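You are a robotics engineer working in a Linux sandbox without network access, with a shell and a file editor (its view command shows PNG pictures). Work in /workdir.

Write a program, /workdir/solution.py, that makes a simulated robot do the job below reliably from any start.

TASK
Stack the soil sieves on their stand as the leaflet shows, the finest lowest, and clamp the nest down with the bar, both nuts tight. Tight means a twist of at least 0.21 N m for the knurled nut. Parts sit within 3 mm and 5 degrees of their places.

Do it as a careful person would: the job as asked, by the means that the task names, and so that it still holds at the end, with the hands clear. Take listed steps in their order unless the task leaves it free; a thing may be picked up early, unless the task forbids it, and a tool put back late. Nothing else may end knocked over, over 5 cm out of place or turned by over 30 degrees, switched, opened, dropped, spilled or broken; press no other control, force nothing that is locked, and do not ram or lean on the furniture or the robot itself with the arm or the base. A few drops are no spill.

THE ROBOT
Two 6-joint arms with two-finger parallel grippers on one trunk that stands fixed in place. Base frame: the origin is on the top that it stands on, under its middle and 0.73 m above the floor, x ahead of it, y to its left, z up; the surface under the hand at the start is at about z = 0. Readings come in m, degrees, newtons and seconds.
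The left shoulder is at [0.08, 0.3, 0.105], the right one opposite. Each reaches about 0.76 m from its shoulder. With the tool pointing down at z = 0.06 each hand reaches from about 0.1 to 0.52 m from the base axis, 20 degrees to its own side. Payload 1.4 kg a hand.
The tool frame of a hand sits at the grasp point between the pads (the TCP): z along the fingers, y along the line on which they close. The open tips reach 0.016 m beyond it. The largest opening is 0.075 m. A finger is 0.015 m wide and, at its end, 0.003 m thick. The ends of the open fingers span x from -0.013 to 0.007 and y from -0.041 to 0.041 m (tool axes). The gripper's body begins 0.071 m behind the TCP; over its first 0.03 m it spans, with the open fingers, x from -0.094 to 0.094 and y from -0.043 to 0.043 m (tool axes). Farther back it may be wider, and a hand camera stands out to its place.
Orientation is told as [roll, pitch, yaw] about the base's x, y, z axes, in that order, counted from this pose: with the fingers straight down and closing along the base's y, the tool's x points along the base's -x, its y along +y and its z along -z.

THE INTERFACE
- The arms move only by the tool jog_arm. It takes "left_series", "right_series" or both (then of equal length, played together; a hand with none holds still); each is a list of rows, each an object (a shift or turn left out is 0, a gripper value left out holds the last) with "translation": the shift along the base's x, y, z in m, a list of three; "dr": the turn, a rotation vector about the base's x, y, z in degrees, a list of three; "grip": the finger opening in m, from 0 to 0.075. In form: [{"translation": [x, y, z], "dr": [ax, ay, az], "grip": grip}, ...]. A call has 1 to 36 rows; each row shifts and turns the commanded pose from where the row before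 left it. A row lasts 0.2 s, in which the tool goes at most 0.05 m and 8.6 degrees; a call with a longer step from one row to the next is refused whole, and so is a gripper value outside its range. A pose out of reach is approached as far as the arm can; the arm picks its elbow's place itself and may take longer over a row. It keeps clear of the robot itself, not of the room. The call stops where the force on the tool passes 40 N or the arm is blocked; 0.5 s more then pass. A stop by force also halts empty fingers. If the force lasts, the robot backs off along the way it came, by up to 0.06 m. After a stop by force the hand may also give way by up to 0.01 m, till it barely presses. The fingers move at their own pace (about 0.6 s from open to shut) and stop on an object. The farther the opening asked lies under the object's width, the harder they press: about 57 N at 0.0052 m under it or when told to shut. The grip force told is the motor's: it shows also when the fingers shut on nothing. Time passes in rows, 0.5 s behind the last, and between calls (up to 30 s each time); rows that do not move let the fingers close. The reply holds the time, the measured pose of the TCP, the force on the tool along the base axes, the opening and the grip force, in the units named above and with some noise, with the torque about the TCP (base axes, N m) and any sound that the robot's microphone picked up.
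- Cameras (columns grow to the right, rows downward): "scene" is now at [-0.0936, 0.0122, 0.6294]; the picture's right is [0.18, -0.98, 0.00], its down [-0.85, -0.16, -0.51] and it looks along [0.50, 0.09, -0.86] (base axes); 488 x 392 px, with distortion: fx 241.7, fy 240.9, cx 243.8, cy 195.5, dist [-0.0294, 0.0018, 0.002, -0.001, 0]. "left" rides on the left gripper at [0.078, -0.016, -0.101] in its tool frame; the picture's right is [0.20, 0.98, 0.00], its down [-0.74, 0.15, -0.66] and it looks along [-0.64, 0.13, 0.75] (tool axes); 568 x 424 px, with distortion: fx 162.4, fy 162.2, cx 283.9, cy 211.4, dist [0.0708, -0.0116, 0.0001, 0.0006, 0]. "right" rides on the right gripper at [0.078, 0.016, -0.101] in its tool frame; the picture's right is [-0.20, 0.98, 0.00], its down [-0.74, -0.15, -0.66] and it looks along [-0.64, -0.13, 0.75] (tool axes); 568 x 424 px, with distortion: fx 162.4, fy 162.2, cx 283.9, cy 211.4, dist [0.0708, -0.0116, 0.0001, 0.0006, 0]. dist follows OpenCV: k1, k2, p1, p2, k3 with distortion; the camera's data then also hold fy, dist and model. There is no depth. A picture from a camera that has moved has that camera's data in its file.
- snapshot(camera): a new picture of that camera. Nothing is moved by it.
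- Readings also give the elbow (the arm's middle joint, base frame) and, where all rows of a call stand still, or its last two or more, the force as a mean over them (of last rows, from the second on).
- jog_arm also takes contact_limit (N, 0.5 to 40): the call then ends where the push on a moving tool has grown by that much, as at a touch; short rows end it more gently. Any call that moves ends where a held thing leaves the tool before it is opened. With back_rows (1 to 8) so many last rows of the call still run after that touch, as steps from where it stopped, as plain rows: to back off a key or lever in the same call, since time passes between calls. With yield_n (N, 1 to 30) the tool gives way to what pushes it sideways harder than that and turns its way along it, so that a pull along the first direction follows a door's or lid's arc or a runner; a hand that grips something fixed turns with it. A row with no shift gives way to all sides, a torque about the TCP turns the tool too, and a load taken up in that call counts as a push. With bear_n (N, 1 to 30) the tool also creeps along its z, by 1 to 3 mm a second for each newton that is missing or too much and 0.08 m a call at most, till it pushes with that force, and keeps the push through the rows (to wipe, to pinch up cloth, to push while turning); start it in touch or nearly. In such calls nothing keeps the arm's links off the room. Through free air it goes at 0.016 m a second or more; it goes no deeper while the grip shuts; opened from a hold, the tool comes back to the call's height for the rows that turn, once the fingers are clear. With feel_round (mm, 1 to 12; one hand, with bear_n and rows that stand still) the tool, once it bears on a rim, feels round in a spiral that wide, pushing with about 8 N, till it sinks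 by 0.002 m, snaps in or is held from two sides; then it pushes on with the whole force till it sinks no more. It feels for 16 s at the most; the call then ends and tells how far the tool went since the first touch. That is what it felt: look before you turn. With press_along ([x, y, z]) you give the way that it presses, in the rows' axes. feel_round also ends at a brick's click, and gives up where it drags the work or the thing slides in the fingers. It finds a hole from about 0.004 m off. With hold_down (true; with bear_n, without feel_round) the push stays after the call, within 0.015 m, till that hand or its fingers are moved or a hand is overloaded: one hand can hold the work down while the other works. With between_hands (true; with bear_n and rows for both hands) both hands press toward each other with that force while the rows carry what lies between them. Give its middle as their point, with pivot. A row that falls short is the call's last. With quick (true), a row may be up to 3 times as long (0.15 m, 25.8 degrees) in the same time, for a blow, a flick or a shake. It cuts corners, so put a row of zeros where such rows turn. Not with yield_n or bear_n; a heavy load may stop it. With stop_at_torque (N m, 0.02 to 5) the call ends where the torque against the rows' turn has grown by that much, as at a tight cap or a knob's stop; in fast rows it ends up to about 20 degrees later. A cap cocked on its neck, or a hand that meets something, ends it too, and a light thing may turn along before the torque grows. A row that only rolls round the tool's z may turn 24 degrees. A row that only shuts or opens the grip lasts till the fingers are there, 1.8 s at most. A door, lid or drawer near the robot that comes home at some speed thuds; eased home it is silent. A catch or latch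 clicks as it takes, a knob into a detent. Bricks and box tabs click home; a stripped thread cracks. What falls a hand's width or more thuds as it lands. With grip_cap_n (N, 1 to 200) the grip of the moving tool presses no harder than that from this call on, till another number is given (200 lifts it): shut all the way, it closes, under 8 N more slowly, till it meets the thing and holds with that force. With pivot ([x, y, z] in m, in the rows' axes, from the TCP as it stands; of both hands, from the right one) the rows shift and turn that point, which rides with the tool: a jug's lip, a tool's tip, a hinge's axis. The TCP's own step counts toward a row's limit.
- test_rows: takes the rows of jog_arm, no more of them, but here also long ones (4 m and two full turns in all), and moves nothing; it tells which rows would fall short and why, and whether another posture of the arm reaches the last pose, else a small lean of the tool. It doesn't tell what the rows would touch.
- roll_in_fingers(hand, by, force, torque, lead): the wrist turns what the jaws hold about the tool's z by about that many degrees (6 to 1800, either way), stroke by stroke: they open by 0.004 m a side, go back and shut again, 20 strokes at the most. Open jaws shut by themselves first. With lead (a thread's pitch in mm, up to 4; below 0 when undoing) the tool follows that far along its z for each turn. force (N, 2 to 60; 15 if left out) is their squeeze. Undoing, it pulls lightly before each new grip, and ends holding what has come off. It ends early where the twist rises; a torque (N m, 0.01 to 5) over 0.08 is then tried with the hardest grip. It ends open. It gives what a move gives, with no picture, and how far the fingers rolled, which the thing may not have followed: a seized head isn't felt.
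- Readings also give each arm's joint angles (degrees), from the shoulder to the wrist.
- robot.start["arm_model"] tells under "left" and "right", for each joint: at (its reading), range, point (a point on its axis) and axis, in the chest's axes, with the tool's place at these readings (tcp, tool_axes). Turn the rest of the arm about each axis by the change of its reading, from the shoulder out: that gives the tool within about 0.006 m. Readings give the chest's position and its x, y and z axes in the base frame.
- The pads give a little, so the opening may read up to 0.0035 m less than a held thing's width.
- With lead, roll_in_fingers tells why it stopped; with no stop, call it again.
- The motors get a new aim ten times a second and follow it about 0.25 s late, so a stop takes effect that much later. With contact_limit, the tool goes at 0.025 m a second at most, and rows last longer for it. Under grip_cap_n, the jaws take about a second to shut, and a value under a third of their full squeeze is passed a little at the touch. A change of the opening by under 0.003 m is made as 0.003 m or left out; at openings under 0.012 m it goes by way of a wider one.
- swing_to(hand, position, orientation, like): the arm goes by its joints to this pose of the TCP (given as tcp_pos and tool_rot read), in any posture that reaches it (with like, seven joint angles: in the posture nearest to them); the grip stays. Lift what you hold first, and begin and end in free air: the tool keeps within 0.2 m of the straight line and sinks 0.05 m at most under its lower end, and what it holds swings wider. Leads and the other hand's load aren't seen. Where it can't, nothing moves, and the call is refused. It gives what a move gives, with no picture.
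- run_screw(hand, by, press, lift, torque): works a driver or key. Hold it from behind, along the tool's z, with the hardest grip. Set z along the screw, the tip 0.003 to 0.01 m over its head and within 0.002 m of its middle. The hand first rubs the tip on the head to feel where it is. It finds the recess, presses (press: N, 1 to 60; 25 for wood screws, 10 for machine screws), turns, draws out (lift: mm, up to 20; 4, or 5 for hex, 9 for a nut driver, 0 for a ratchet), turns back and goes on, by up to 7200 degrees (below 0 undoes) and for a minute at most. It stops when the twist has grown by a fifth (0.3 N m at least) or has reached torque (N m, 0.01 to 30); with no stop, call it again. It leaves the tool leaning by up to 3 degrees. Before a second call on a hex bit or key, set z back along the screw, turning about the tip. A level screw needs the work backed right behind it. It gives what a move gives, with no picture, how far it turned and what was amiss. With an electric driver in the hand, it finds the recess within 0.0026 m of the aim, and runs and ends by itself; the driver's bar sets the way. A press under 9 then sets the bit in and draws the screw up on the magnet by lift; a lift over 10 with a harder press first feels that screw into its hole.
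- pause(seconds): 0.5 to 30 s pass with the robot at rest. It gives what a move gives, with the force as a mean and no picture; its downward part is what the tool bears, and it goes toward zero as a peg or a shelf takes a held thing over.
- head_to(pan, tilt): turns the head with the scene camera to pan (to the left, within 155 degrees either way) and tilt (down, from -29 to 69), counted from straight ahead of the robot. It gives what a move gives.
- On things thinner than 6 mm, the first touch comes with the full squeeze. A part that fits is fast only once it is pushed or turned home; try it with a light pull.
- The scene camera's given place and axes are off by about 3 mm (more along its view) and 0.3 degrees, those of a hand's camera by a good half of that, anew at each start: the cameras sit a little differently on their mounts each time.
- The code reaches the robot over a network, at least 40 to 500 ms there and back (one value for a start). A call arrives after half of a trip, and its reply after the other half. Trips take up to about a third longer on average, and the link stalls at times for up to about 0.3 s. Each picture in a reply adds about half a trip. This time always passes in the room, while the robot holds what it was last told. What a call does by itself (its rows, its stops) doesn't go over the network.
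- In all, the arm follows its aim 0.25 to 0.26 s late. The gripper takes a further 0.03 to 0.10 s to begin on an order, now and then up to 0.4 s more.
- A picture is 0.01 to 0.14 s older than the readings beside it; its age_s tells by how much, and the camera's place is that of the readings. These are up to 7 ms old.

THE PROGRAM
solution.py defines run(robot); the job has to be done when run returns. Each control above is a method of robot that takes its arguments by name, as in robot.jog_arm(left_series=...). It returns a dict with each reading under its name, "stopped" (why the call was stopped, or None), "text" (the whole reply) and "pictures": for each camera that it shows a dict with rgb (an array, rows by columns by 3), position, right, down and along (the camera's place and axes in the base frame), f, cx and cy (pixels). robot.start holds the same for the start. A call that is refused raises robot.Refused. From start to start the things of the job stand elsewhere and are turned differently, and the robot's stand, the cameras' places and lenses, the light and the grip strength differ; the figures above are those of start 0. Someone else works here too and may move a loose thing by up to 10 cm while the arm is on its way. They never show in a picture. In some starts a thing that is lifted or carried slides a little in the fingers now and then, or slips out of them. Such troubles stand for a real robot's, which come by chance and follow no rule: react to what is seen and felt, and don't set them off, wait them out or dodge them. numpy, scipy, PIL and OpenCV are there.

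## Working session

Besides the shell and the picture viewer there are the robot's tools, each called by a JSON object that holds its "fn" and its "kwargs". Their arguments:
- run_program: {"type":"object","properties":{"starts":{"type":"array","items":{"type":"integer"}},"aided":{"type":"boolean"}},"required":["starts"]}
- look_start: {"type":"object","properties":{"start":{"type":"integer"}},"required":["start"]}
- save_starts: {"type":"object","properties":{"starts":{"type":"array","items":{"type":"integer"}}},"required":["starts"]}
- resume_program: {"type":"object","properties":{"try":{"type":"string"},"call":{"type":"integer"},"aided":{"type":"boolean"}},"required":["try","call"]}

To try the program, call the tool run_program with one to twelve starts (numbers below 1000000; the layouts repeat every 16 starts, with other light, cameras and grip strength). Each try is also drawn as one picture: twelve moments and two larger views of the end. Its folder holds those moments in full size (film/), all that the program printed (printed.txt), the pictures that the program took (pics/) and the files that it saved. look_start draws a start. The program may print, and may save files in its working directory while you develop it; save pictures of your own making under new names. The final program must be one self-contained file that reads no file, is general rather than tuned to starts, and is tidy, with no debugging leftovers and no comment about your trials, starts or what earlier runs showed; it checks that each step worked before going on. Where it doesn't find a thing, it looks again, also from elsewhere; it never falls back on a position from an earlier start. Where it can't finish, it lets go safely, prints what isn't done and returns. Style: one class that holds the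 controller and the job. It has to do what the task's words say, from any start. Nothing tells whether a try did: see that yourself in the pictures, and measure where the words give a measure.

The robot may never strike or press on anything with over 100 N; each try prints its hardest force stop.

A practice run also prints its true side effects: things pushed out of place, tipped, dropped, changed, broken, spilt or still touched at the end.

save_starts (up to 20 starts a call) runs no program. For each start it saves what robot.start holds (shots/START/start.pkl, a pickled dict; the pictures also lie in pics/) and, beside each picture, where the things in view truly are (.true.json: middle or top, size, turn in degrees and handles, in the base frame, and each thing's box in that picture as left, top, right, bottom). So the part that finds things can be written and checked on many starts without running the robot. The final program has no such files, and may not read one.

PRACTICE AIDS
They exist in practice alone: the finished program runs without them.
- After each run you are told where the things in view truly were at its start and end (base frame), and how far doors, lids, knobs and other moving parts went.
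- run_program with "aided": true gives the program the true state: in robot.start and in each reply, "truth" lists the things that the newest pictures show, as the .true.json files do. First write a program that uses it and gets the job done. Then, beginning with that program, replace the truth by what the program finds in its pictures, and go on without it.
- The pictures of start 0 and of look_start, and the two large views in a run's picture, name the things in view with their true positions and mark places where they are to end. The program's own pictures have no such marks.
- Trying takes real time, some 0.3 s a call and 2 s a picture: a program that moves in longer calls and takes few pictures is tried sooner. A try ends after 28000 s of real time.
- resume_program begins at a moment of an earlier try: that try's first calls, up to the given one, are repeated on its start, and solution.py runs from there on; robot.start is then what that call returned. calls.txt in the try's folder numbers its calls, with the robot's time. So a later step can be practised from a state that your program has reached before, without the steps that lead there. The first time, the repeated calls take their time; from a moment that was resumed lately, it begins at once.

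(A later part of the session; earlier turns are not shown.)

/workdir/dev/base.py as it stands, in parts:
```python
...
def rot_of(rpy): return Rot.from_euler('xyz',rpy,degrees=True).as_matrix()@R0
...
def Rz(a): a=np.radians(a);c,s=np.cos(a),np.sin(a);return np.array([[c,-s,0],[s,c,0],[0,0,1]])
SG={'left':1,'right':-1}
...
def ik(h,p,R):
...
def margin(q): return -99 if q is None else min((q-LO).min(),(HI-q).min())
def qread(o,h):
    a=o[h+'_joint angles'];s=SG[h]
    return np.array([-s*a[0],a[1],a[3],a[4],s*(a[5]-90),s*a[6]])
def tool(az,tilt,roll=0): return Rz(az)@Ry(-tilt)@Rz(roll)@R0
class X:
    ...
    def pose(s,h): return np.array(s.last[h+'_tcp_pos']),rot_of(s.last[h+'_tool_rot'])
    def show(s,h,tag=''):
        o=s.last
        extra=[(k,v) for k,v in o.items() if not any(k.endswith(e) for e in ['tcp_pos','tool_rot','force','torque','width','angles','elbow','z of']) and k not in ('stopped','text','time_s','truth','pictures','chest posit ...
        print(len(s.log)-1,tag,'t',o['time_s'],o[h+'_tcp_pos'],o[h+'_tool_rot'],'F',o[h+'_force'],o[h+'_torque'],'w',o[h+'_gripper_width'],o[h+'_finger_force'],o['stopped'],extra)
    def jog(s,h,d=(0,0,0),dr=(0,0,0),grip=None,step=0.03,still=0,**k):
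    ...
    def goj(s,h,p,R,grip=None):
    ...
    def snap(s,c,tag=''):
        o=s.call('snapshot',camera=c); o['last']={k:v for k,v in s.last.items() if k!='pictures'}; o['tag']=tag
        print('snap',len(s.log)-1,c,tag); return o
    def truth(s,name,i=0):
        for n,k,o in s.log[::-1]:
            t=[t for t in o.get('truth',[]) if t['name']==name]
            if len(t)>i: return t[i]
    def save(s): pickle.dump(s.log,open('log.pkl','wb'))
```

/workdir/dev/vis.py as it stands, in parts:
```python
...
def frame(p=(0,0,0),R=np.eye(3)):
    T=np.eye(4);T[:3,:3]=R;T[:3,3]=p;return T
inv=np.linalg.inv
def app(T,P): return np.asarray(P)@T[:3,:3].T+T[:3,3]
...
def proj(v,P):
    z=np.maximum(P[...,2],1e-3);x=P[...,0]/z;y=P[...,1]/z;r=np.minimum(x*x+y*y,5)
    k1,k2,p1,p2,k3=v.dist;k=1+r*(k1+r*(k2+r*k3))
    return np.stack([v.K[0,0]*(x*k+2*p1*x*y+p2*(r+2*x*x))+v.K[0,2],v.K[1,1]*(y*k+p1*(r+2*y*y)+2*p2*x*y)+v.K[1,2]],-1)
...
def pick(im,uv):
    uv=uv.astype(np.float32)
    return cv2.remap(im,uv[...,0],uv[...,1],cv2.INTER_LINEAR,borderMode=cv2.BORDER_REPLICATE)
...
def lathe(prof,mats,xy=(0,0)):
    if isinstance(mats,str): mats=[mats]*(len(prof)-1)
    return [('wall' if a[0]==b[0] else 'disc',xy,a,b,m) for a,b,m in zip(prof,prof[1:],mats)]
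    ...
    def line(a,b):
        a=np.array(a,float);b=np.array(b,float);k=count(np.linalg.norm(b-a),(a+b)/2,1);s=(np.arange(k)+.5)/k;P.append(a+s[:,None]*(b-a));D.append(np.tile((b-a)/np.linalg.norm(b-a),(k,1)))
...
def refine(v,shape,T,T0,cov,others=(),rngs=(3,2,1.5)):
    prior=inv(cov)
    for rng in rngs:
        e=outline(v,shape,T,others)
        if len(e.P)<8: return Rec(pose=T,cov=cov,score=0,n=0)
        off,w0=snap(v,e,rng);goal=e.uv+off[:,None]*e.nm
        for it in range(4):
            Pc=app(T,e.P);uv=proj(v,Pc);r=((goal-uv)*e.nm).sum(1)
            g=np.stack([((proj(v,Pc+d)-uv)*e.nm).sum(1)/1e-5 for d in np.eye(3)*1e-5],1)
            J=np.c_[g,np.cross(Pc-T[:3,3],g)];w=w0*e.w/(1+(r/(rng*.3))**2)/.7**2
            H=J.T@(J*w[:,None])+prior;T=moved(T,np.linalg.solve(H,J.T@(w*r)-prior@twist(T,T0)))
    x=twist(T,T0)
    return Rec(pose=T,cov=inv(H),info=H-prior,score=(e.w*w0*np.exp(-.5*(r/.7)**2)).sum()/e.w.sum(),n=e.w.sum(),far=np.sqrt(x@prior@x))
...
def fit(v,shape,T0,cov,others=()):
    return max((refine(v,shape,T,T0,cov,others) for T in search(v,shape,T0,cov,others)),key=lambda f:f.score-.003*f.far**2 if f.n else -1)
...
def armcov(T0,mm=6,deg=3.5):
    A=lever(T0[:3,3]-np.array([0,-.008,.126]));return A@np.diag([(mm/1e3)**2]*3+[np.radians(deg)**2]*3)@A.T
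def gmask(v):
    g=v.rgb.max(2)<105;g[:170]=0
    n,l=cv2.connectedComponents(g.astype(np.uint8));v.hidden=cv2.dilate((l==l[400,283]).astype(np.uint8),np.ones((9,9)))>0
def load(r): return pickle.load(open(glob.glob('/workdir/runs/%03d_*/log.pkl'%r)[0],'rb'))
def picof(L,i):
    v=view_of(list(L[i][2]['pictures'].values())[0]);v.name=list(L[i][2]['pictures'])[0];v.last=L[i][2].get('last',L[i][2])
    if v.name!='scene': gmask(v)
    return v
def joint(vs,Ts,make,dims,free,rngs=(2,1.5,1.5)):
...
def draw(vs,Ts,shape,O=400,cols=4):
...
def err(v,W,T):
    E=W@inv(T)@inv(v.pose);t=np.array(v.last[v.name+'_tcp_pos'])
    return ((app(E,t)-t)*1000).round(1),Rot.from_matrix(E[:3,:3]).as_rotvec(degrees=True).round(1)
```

View /workdir/dev/sheet.png

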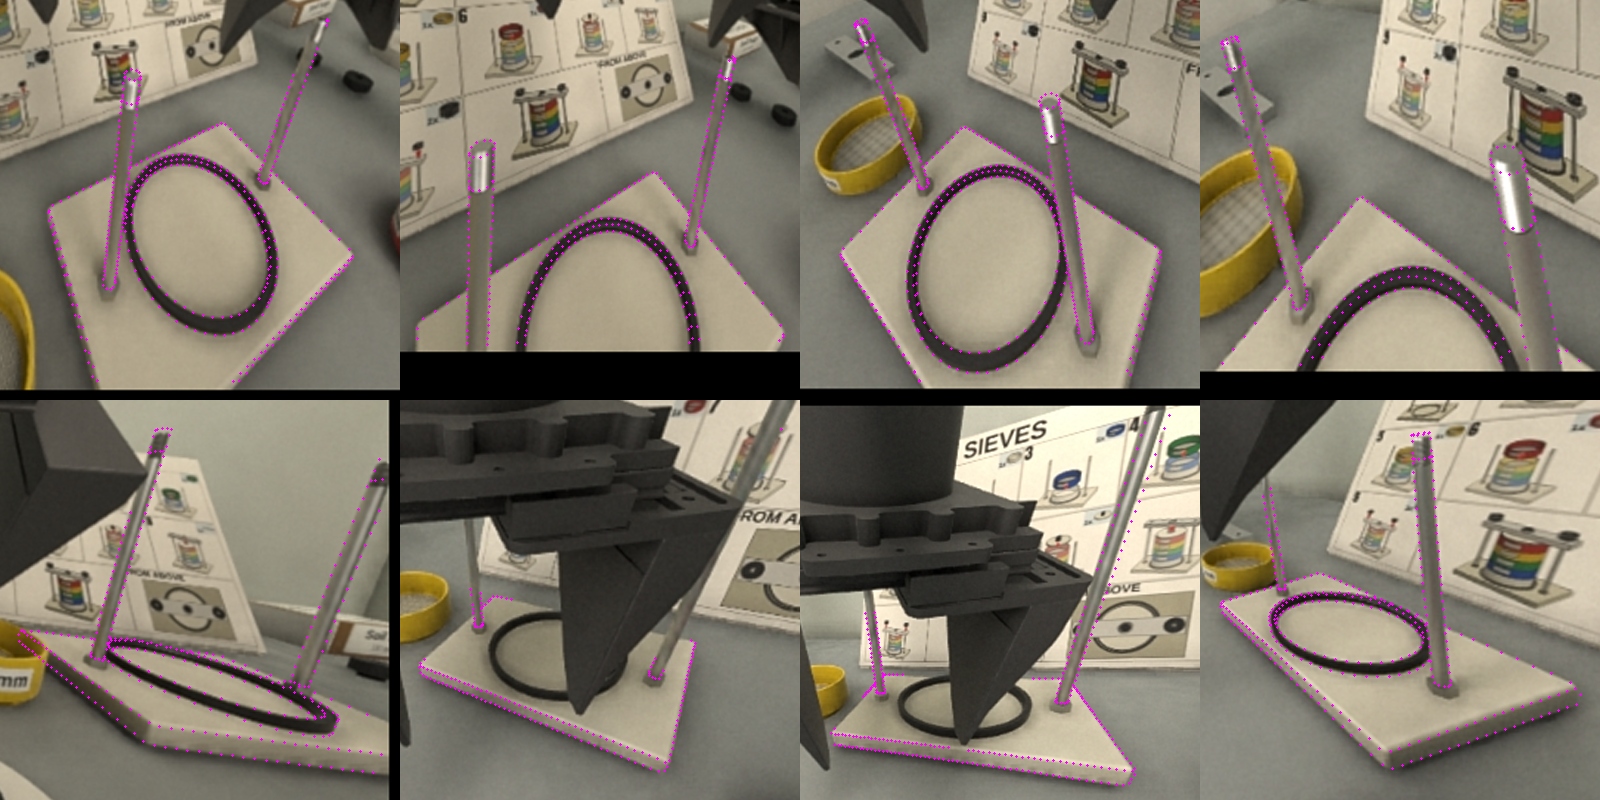

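```bash
cd /workdir/dev; cat > m_parts.py <<'E'
from vis import *
import time,sys
def sieve(c): return lambda d: lathe([(d['rs'],0),(d['rs'],d['hs']),(.05,d['hs']),(.05,d['H']),(d['ri'],d['H']),(d['ri'],d['hm']),(d['rm'],d['hm']),(0,d['hm'])],[c]*6+['mesh'])
S=dict(rs=.046,hs=.007,H=.035,ri=.047,hm=.009,rm=.044)
pan=lambda d: lathe([(.05,d['z0']),(.05,.03),(d['ri'],.03),(d['ri'],d['hm']),(0,d['hm'])],'pan')
lid=lambda d: lathe([(d['rs'],0),(d['rs'],d['hs']),(.05,d['hs']),(.05,d['H']),(d['rk'],d['H']),(d['rk'],d['top']),(0,d['top'])],['lid']*4+['black']*2)
nut=lambda d: lathe([(d['r'],0),(d['r'],d['H']),(d['ri'],d['H']),(0,d['H'])],['black','black','hole'])
def bar(d):
    sh=[('box',(0,0),(-.096,-d['b'],0),(.096,d['b'],d['H']),'steel')]
    for x,r in ((-d['x'],d['r']),(d['x'],d['r']),(0,d['rc'])): sh+=lathe([(r,d['H']+1e-5),(0,d['H']+1e-5)],'black' if x else 'steel',(x,0))
    return sh
J={'yellow':(sieve('yellow'),S,[.391,.159],0,[(4,12),(4,14),(5,27),(5,29),(5,37),(4,8)]),
'red':(sieve('red'),S,[.273,-.199],0,[(4,32),(4,34),(4,36),(5,20),(4,38)]),
'pan':(pan,dict(z0=0,ri=.047,hm=.003),[.437,-.53],0,[(4,28),(4,24)]),
'lid':(lid,dict(rs=.046,hs=.007,H=.011,rk=.01,top=.033),[.251,.214],0,[(4,8),(4,10),(5,27),(5,43),(5,25),(4,36),(5,20)]),
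'nut':(nut,dict(r=.016,H=.02,ri=.004),[.434,-.36],0,[(4,24),(4,26),(4,28)]),
'bar':(bar,dict(b=.019,H=.016,x=.078,r=.005,rc=.012),[.47,.364],87,[(4,2),(4,4),(4,12),(4,14),(5,25)])}
out=[]
for name in sys.argv[1:]:
    make,dims,xy,yaw,ids=J[name];W=frame([*xy,0],Rz(yaw));vs=[];Ts=[]
    for r,i in ids:
        v=picof(load(r),i);T0=inv(v.pose)@W;f=fit(v,make(dims),T0,armcov(T0))
        print(name,r,i,v.name,qread(v.last,v.name),*err(v,W,f.pose),round(f.score,2),round(f.n),round(f.far,1))
        vs.append(v);Ts.append(f.pose)
    dims,Ts=joint(vs,Ts,make,dims,list(dims),(2.5,2,1.5,1.5))
    draw(vs[:4],Ts[:4],make(dims),330);out.append(cv2.imread('sheet.png'))
cv2.imwrite('sheet.png',np.vstack(out))
E
export OMP_NUM_THREADS=1; time python3 m_parts.py yellow red pan lid nut bar
```

```text
yellow 4 12 left [-22.9  22.1  92.7  64.5  -0.4  -2.6] [ 0.1 -0.2 -1.1] [-1.6 -0.8 -0. ] 0.84 40 0.5
yellow 4 14 left [-14.3  12.7 105.1  38.4  -4.   -9.2] [-0.6 -0.2  1.8] [ 0.  -0.4 -0.9] 0.62 327 0.4
yellow 5 27 left [-12.8 -34.  144.4  30.1   2.1   2. ] [-3.   0.7  4.4] [-0.3 -0.2 -1.3] 0.69 162 1.0
yellow 5 29 left [-25.3 -27.7 144.6  19.5  10.2  10.6] [-3.7  0.3  3.1] [-0.3 -0.  -1.5] 0.7 204 0.9
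yellow 5 37 right [32.5 11.6 71.9 53.6 11.4 12.4] [ 0.6 -4.1 -7.3] [-0.4  5.5  0.8] 0.66 129 2.2
yellow 4 8 left [-22.8   1.7 117.6  61.    0.1  -2. ] [-1.2 -0.3  1.8] [-0.9  0.  -0.6] 0.7 119 0.5
{'rs': 46.86, 'hs': 3.68, 'H': 31.77, 'ri': 47.48, 'hm': 7.1, 'rm': 43.3} mad 0.13980611817284574
red 4 32 right [ 24.    6.6 112.3  61.   -0.    1. ] [ 0.3 -0.3 -1.2] [-0.1  6.3 -0. ] 0.48 192 1.8
red 4 34 right [ 36.    1.3 112.7  56.4  -0.2  -0.3] [-3.1 -6.1 -3.1] [ 1.1  5.3 -0.6] 0.64 274 2.0
red 4 36 right [ 44.6   7.7 112.7  49.6  -1.3  -9.3] [-2.2 -8.4 -2. ] [ 0.7  5.9 -1.3] 0.61 255 2.3
red 5 20 left [-56.8  16.2 103.3  60.7   0.1  56.1] [-1.7  2.5  0.5] [-0.2  0.5 -1.2] 0.58 105 0.6
red 4 38 right [ 37.4  -9.7 105.7  63.6  -1.3  -2.7] [-2.8 -5.5 -5.2] [ 1.   5.4 -0.5] 0.66 210 2.1
{'rs': 46.85, 'hs': 3.4, 'H': 31.8, 'ri': 47.57, 'hm': 6.92, 'rm': 43.38} mad 0.08735030714389103
pan 4 28 right [-26.7  30.5  80.2  48.   -0.6  -3. ] [ 3.6  7.1 -2.8] [5.9 1.3 0.8] 0.68 184 2.2
pan 4 24 right [-8.2 34.9 76.9 68.1  0.1  7.8] [-1.6  4.3  1. ] [ 4.3  2.6 -1.2] 0.65 140 1.6
{'z0': 1.71, 'ri': 47.6, 'hm': 4.1} mad 0.11932235444538164
lid 4 8 left [-22.8   1.7 117.6  61.    0.1  -2. ] [ 0.7 -1.2  0.1] [-1.2 -0.   0.1] 0.87 144 0.4
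lid 4 10 left [-12.   -5.7 125.2  40.8  -4.  -12.3] [1.2 0.2 0.8] [-0.8 -0.1  0.1] 0.76 122 0.3
lid 5 27 left [-12.8 -34.  144.4  30.1   2.1   2. ] [-0.9 -0.2  3. ] [-0.2 -0.4 -0.2] 0.76 127 0.5
lid 5 43 right [ 57.5  15.2 101.1  41.7 -10.6 -24.8] [  2.9 -16.5  -7.6] [-1.5  5.7 -1. ] 0.54 100 3.5
lid 5 25 left [-37.6  -5.8 108.2  67.9   1.2   7.2] [ 0.6 -1.1  1.2] [-1.2  0.4 -0.2] 0.85 123 0.5
lid 4 36 right [ 44.6   7.7 112.7  49.6  -1.3  -9.3] [  1.3 -12.6  -2.8] [ 0.   5.  -1.4] 0.5 79 2.6
lid 5 20 left [-56.8  16.2 103.3  60.7   0.1  56.1] [-0.3 -1.1  1. ] [-1.2  0.6  0. ] 0.68 101 0.5
{'rs': 49.64, 'hs': 3.38, 'H': 3.4, 'rk': 10.67, 'top': 24.54} mad 0.14676760006861758Traceback (most recent call last):
  File "/workdir/dev/m_parts.py", line 23, in <module>
    print(name,r,i,v.name,qread(v.last,v.name),*err(v,W,f.pose),round(f.score,2),round(f.n),round(f.far,1))
                                                                                                  ^^^^^
AttributeError: 'types.SimpleNamespace' object has no attribute 'far'

real	0m9.377s
user	0m9.257s
sys	0m0.200s
```

View /workdir/dev/sheet.png

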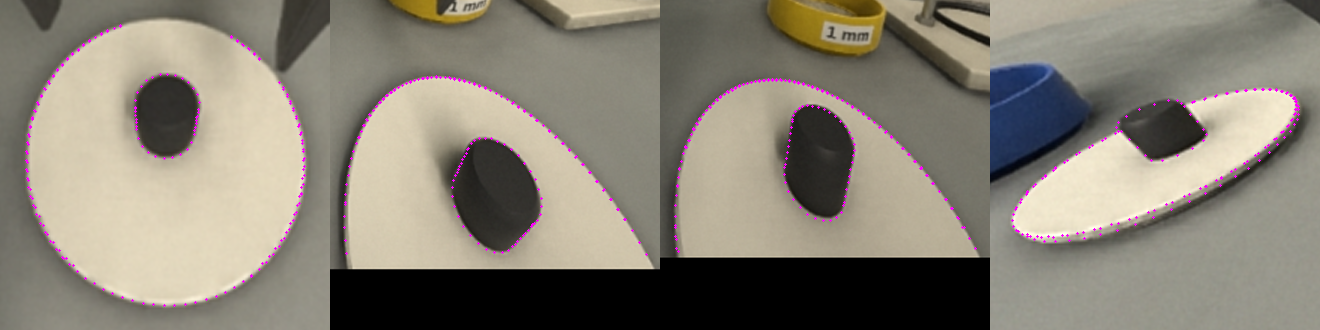

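```bash
cd /workdir/dev; cat > fing.py <<'E'
from vis import *
L=load(5);L4=load(4)
ims=[]
for v in [picof(L,8),picof(L,25),picof(L,20),picof(L4,24)]:
    k=3;x0,y0,x1,y1=130,170,430,330
    im=(255*np.clip(v.rgb[y0:y1,x0:x1]/170,0,1)**.8).astype(np.uint8);im=cv2.resize(im,None,fx=k,fy=k,interpolation=cv2.INTER_CUBIC)
    for x in range(140,x1,20): cv2.line(im,((x-x0)*k+1,0),((x-x0)*k+1,8),(255,0,0));cv2.putText(im,str(x),((x-x0)*k-12,20),0,.4,(255,0,0))
    for y in range(180,y1,20): cv2.line(im,(0,(y-y0)*k+1),(8,(y-y0)*k+1),(255,0,0));cv2.putText(im,str(y),(10,(y-y0)*k+5),0,.4,(255,0,0))
    ims.append(im);print(v.last[v.name+'_gripper_width'])
cv2.imwrite('sheet.png',np.vstack([np.hstack(ims[:2]),np.hstack(ims[2:])])[:,:,::-1])
E
python3 fing.py
```

```text
0.075
0.0299
0.0
0.075
```

View /workdir/dev/sheet.png

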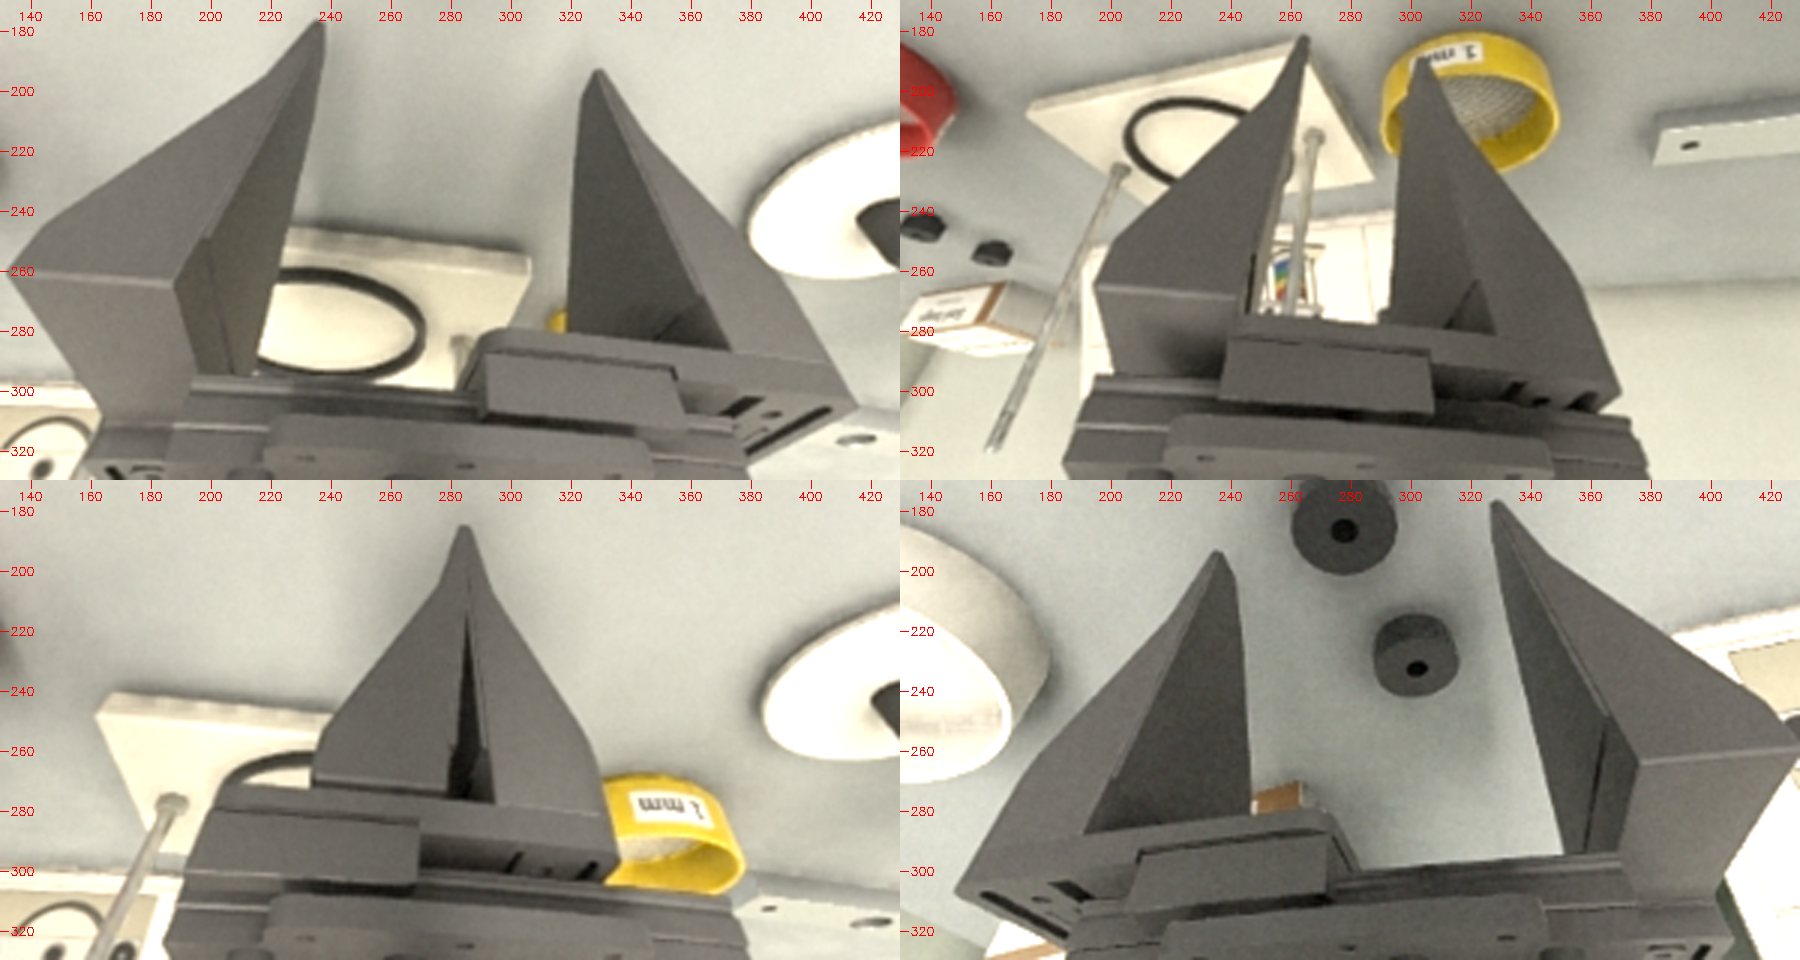

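```bash
cd /workdir/dev; cat > fing2.py <<'E'
from vis import *
from scipy.optimize import least_squares
L=load(5);v=picof(L,8)
T=inv(v.pose)@frame(v.last['left_tcp_pos'],rot_of(v.last['left_tool_rot']))
print(inv(T))
D={'A tip':(-1,[(236,176.5),(264.5,181.5),(284,185)]),'A k1':(-1,[(219,194),(253,202),(276,206)]),'A k2':(-1,[(145,244),(201,250),(235,254)]),'A oc':(-1,[(133,259),(195,265),(233.5,269)]),'A ic':(-1,[(188,265),(245,268),(280,271)]),
'B tip':(1,[(329.5,193),(304,189),(286,185)]),'B far tip':(1,[(324,201),(300,197)]),'B oc':(1,[(415,305),(370,300),(336,298)]),'B k':(1,[(391,263),(353,258),(324,255)]),'B ib':(1,[(373,286),(328,281),(295,278)]),'B far':(1,[(319,280),(293,277)]),'B pad':(1,[(362,268),(322,263)]),'rack':(1,[(291,282),(243,275),(206,272)])}
for k,(s,uv) in D.items():
    w=np.array([.075,.03,0])[:len(uv)]
    r=least_squares(lambda x:(proj(v,app(T,x+np.outer(w*s/2,[0,1,0])))-uv).ravel(),[0,0,0.])
    print(k,r.x*1000,abs(r.fun).max().round(1))
# side view: the left hand in the right camera
W=frame([.39,-.018,0],Rz(90))
ims=[]
for i,j in ((7,8),(19,20)):
    vr=picof(L,i);o=vr.last
    El=frame(R=Rot.from_rotvec([-.7,.3,-.8],degrees=True).as_matrix());t=np.array(o['left_tcp_pos']);Tl=frame(t+[0,0,.001],El[:3,:3]@rot_of(o['left_tool_rot']))
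    Er=Rot.from_rotvec([0,5.5,-.5],degrees=True).as_matrix();t=np.array(o['right_tcp_pos']);C=frame(t+[-.005,-.002,-.007]+Er@(vr.pose[:3,3]-t),Er@vr.pose[:3,:3])
    # rectify onto the tool's x-z plane
    for y in (0,-.04 if i==7 else -.02):
        xs=np.arange(-.13,.13,.0006);zs=np.arange(-.25,.03,.0006);G=np.stack(np.broadcast_arrays(xs[None],y,zs[:,None]),-1)
        im=(255*np.clip(pick(vr.rgb,proj(vr,app(inv(C)@Tl,G)))/200,0,1)**.7).astype(np.uint8)
        for x in np.arange(-.12,.13,.02):
            for z in np.arange(-.24,.03,.02): cv2.circle(im,(int((x+.13)/.0006),int((z+.25)/.0006)),2 if abs(x)<1e-6 or abs(z)<1e-6 else 1,(255,0,0),-1)
        ims.append(im)
cv2.imwrite('sheet.png',np.hstack(ims)[:,:,::-1])
E
python3 fing2.py
```

```text
[[ 0.2042 -0.7393 -0.6416  0.0771]
 [ 0.9789  0.1554  0.1325 -0.0161]
 [ 0.0017 -0.6552  0.7555 -0.1016]
 [ 0.      0.      0.      1.    ]]
A tip [ 8.8245 -2.3109 11.1118] 0.6
A k1 [  7.9842  -7.5265 -14.8094] 1.6
A k2 [  7.3627 -25.5002 -55.76  ] 0.5
A oc [  8.7442 -24.3892 -63.9441] 0.8
A ic [ 10.7362  -4.2258 -64.6695] 1.6
B tip [ 8.0136 -0.0886 12.6748] 0.5
B far tip [-3.5817  0.1873 16.6209] 0.0
B oc [  7.0354  22.2699 -70.733 ] 1.5
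B k [  9.7825  19.692  -51.4296] 1.2
B ib [  8.9565   3.3362 -65.25  ] 0.8
B far [-48.6906   2.6685 -34.5279] 0.0
B pad [  5.3772   4.3445 -53.7836] 0.2
rack [  5.2915 -35.1349 -65.0909] 1.4
```

View /workdir/dev/sheet.png

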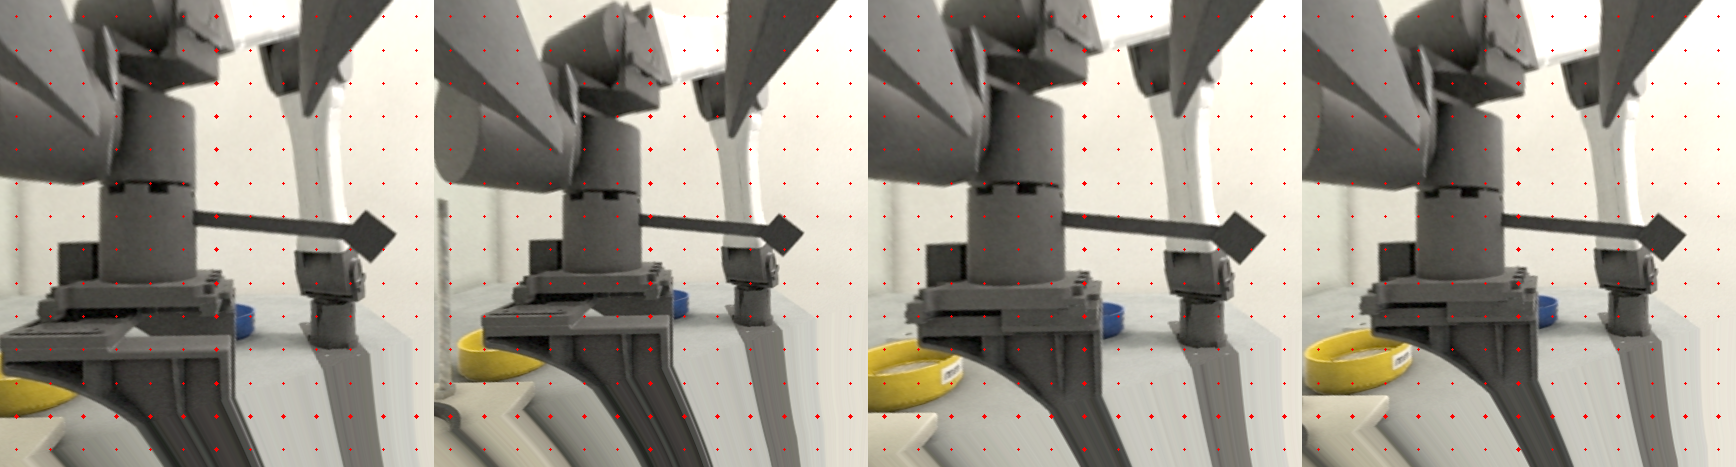

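```bash
cd /workdir/dev; python3 - <<'E'
s=open('vis.py').read()
a=s.index('def gmask');b=s.index('def load')
s=s[:a]+'''FINGER=[(.012,0,.003,.008,-.004),(.016,0,.003,-.002,-.005),(-.015,0,.0075,.009,-.028),(-.056,0,.026,.009,-.095),(-.07,0,.026,.01,-.097)]
def gmask(v):
    h=v.name;w=v.last[h+'_gripper_width'];T=inv(v.pose)@frame(v.last[h+'_tcp_pos'],rot_of(v.last[h+'_tool_rot']))
    m=np.zeros(v.hidden.shape,np.uint8)
    blocks=[[(x,s*(w/2+y),z) for z,y0,y1,x0,x1 in part for x in (x0,x1) for y in (y0,y1)] for s in (-1,1) for part in (FINGER[:3],FINGER[2:])]
    blocks+=[[(x,y,z) for x in (.01,-.097) for y in (-.045,.045) for z in (-.064,-.09)],[(x,y,z) for x in (-.015,-.05) for y in (-.03,.03) for z in (-.09,-.17)]]
    for b in blocks: cv2.fillConvexPoly(m,cv2.convexHull(proj(v,app(T,b)).round().astype(np.int32)),1)
    v.hidden=cv2.dilate(m,cv2.getStructuringElement(cv2.MORPH_ELLIPSE,(9,9)))>0
'''+s[b:]
s=s.replace("score=0,n=0)","score=0,n=0,far=0)")
open('vis.py','w').write(s)
E
export OMP_NUM_THREADS=1; python3 m_parts.py nut bar
```

```text
nut 4 24 right [-8.2 34.9 76.9 68.1  0.1  7.8] [3.5 5.1 2.2] [2.3 5.9 0. ] 0.79 56 2.1
nut 4 26 right [ -9.2  16.6 105.8  30.8   3.8   8.5] [ 3.3  4.4 -6. ] [ 3.8  2.  -0.7] 0.7 71 1.8
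nut 4 28 right [-26.7  30.5  80.2  48.   -0.6  -3. ] [-0.  0. -0.] [0. 0. 0.] 0 0 0Traceback (most recent call last):
  File "/workdir/dev/m_parts.py", line 25, in <module>
    dims,Ts=joint(vs,Ts,make,dims,list(dims),(2.5,2,1.5,1.5))
            ~~~~~^^^^^^^^^^^^^^^^^^^^^^^^^^^^^^^^^^^^^^^^^^^^
  File "/workdir/dev/vis.py", line 146, in joint
    E=[outline(v,make(dims),T) for v,T in zip(vs,Ts)];M=[snap(v,e,rng) for v,e in zip(vs,E)]
                                                         ~~~~^^^^^^^^^
  File "/workdir/dev/vis.py", line 89, in snap
    s=np.arange(-rng-1,rng+1.01,.25);V=(pick(v.fine,e.uv[:,None]+s[None,:,None]*e.nm[:,None])*e.d[:,None]).sum(2)
                                        ~~~~^^^^^^^^^^^^^^^^^^^^^^^^^^^^^^^^^^^^^^^^^^^^^^^^^
  File "/workdir/dev/vis.py", line 23, in pick
    return cv2.remap(im,uv[...,0],uv[...,1],cv2.INTER_LINEAR,borderMode=cv2.BORDER_REPLICATE)
           ~~~~~~~~~^^^^^^^^^^^^^^^^^^^^^^^^^^^^^^^^^^^^^^^^^^^^^^^^^^^^^^^^^^^^^^^^^^^^^^^^^
cv2.error: OpenCV(4.12.0) /io/opencv/modules/imgproc/src/imgwarp.cpp:1703: error: (-215:Assertion failed) !_map1.empty() in function 'remap'
```

View /workdir/dev/sheet.png

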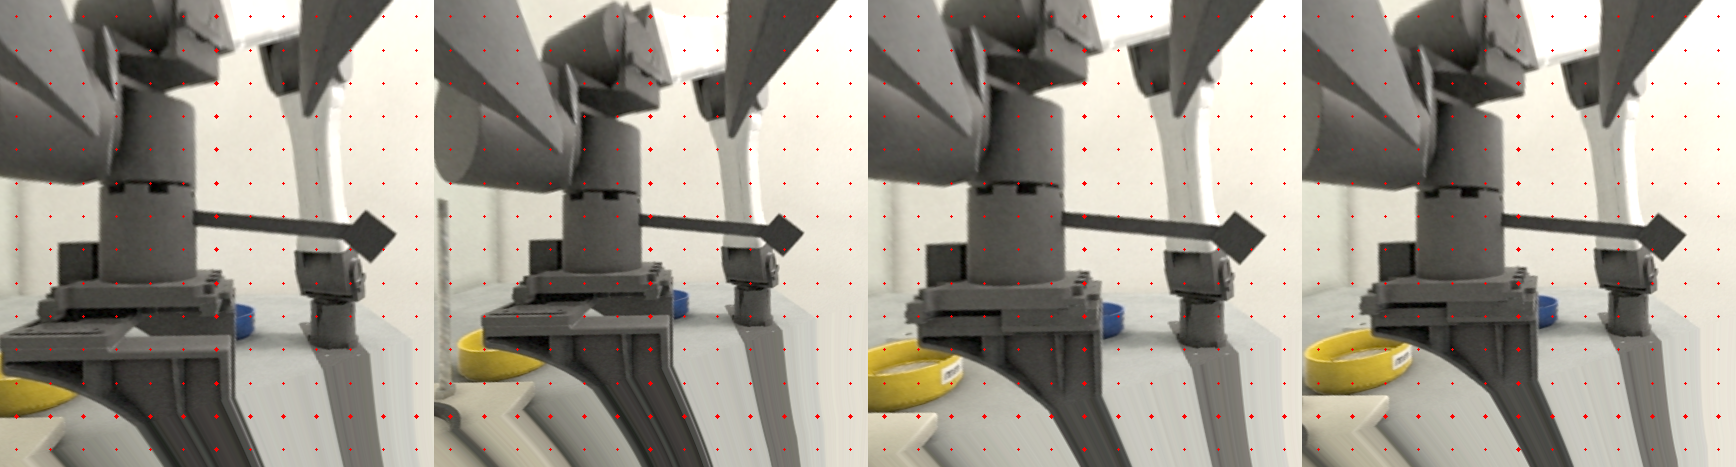

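```bash
cd /workdir/dev; sed -i 's/,(4,26),(4,28)\])/,(4,26)])/' m_parts.py; export OMP_NUM_THREADS=1; python3 m_parts.py nut bar; cd ..; cat dev/base.py > solution.py; cat >> solution.py <<'E'
def run(robot):
    x=X(robot)
    st=x.truth('sieve stand');c=np.array(st['centre']);rng=np.random.default_rng(1)
    for h in SG:
        s=SG[h];x.goj(h,np.array([.3,.3*s,.26]),tool(0,35,0))
        az0=np.degrees(np.arctan2(c[1]-.3*s,c[0]-.06));n=0
        while n<28:
            az=az0+rng.uniform(-55,55);tilt=rng.uniform(15,45)
            p=np.array([c[0],c[1],0])+Rz(az)@[rng.uniform(-.05,.07),rng.uniform(-.06,.06),rng.uniform(.245,.27)]
            R=tool(az,tilt,rng.uniform(-25,25))
            if margin(ik(h,p,R))<3 or p[0]>.43: continue
            n+=1;x.goj(h,p,R);x.snap(h)
        x.goj(h,np.array([.3,.3*s,.28]),tool(0,35,0))
        x.goj(h,np.array([.06,.5*s,.2]),tool(90*s,15,0))
    x.snap('scene')
    x.save()
E
```

```text
nut 4 24 right [-8.2 34.9 76.9 68.1  0.1  7.8] [3.5 5.1 2.2] [2.3 5.9 0. ] 0.79 56 2.1
nut 4 26 right [ -9.2  16.6 105.8  30.8   3.8   8.5] [ 3.3  4.4 -6. ] [ 3.8  2.  -0.7] 0.7 71 1.8
{'r': 16.33, 'H': 17.97, 'ri': 4.26} mad 0.152059795204415
bar 4 2 left [ 8.6 39.2 68.8 72.2 -0.1 -8.4] [3.2 3.  0.9] [-1.6  0.6 -0.9] 0.76 119 0.9
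bar 4 4 left [ 8.6 27.  92.1 36.3 -3.2 -8.2] [1.  2.4 1.5] [-1.2 -0.3 -1.7] 0.73 192 0.8
bar 4 12 left [-22.9  22.1  92.7  64.5  -0.4  -2.6] [-0.6  0.6  1.1] [-1.5  0.1 -1.1] 0.69 77 0.6
bar 4 14 left [-14.3  12.7 105.1  38.4  -4.   -9.2] [-1.9  0.   3.3] [-0.8  0.2 -1.3] 0.72 80 0.8
bar 5 25 left [-37.6  -5.8 108.2  67.9   1.2   7.2] [1.3 0.2 1.1] [-0.9  0.5 -0.8] 0.81 72 0.5
{'b': 19.1, 'H': 14.76, 'x': 78.07, 'r': 4.77, 'rc': 12.6} mad 0.08484609047818141
```

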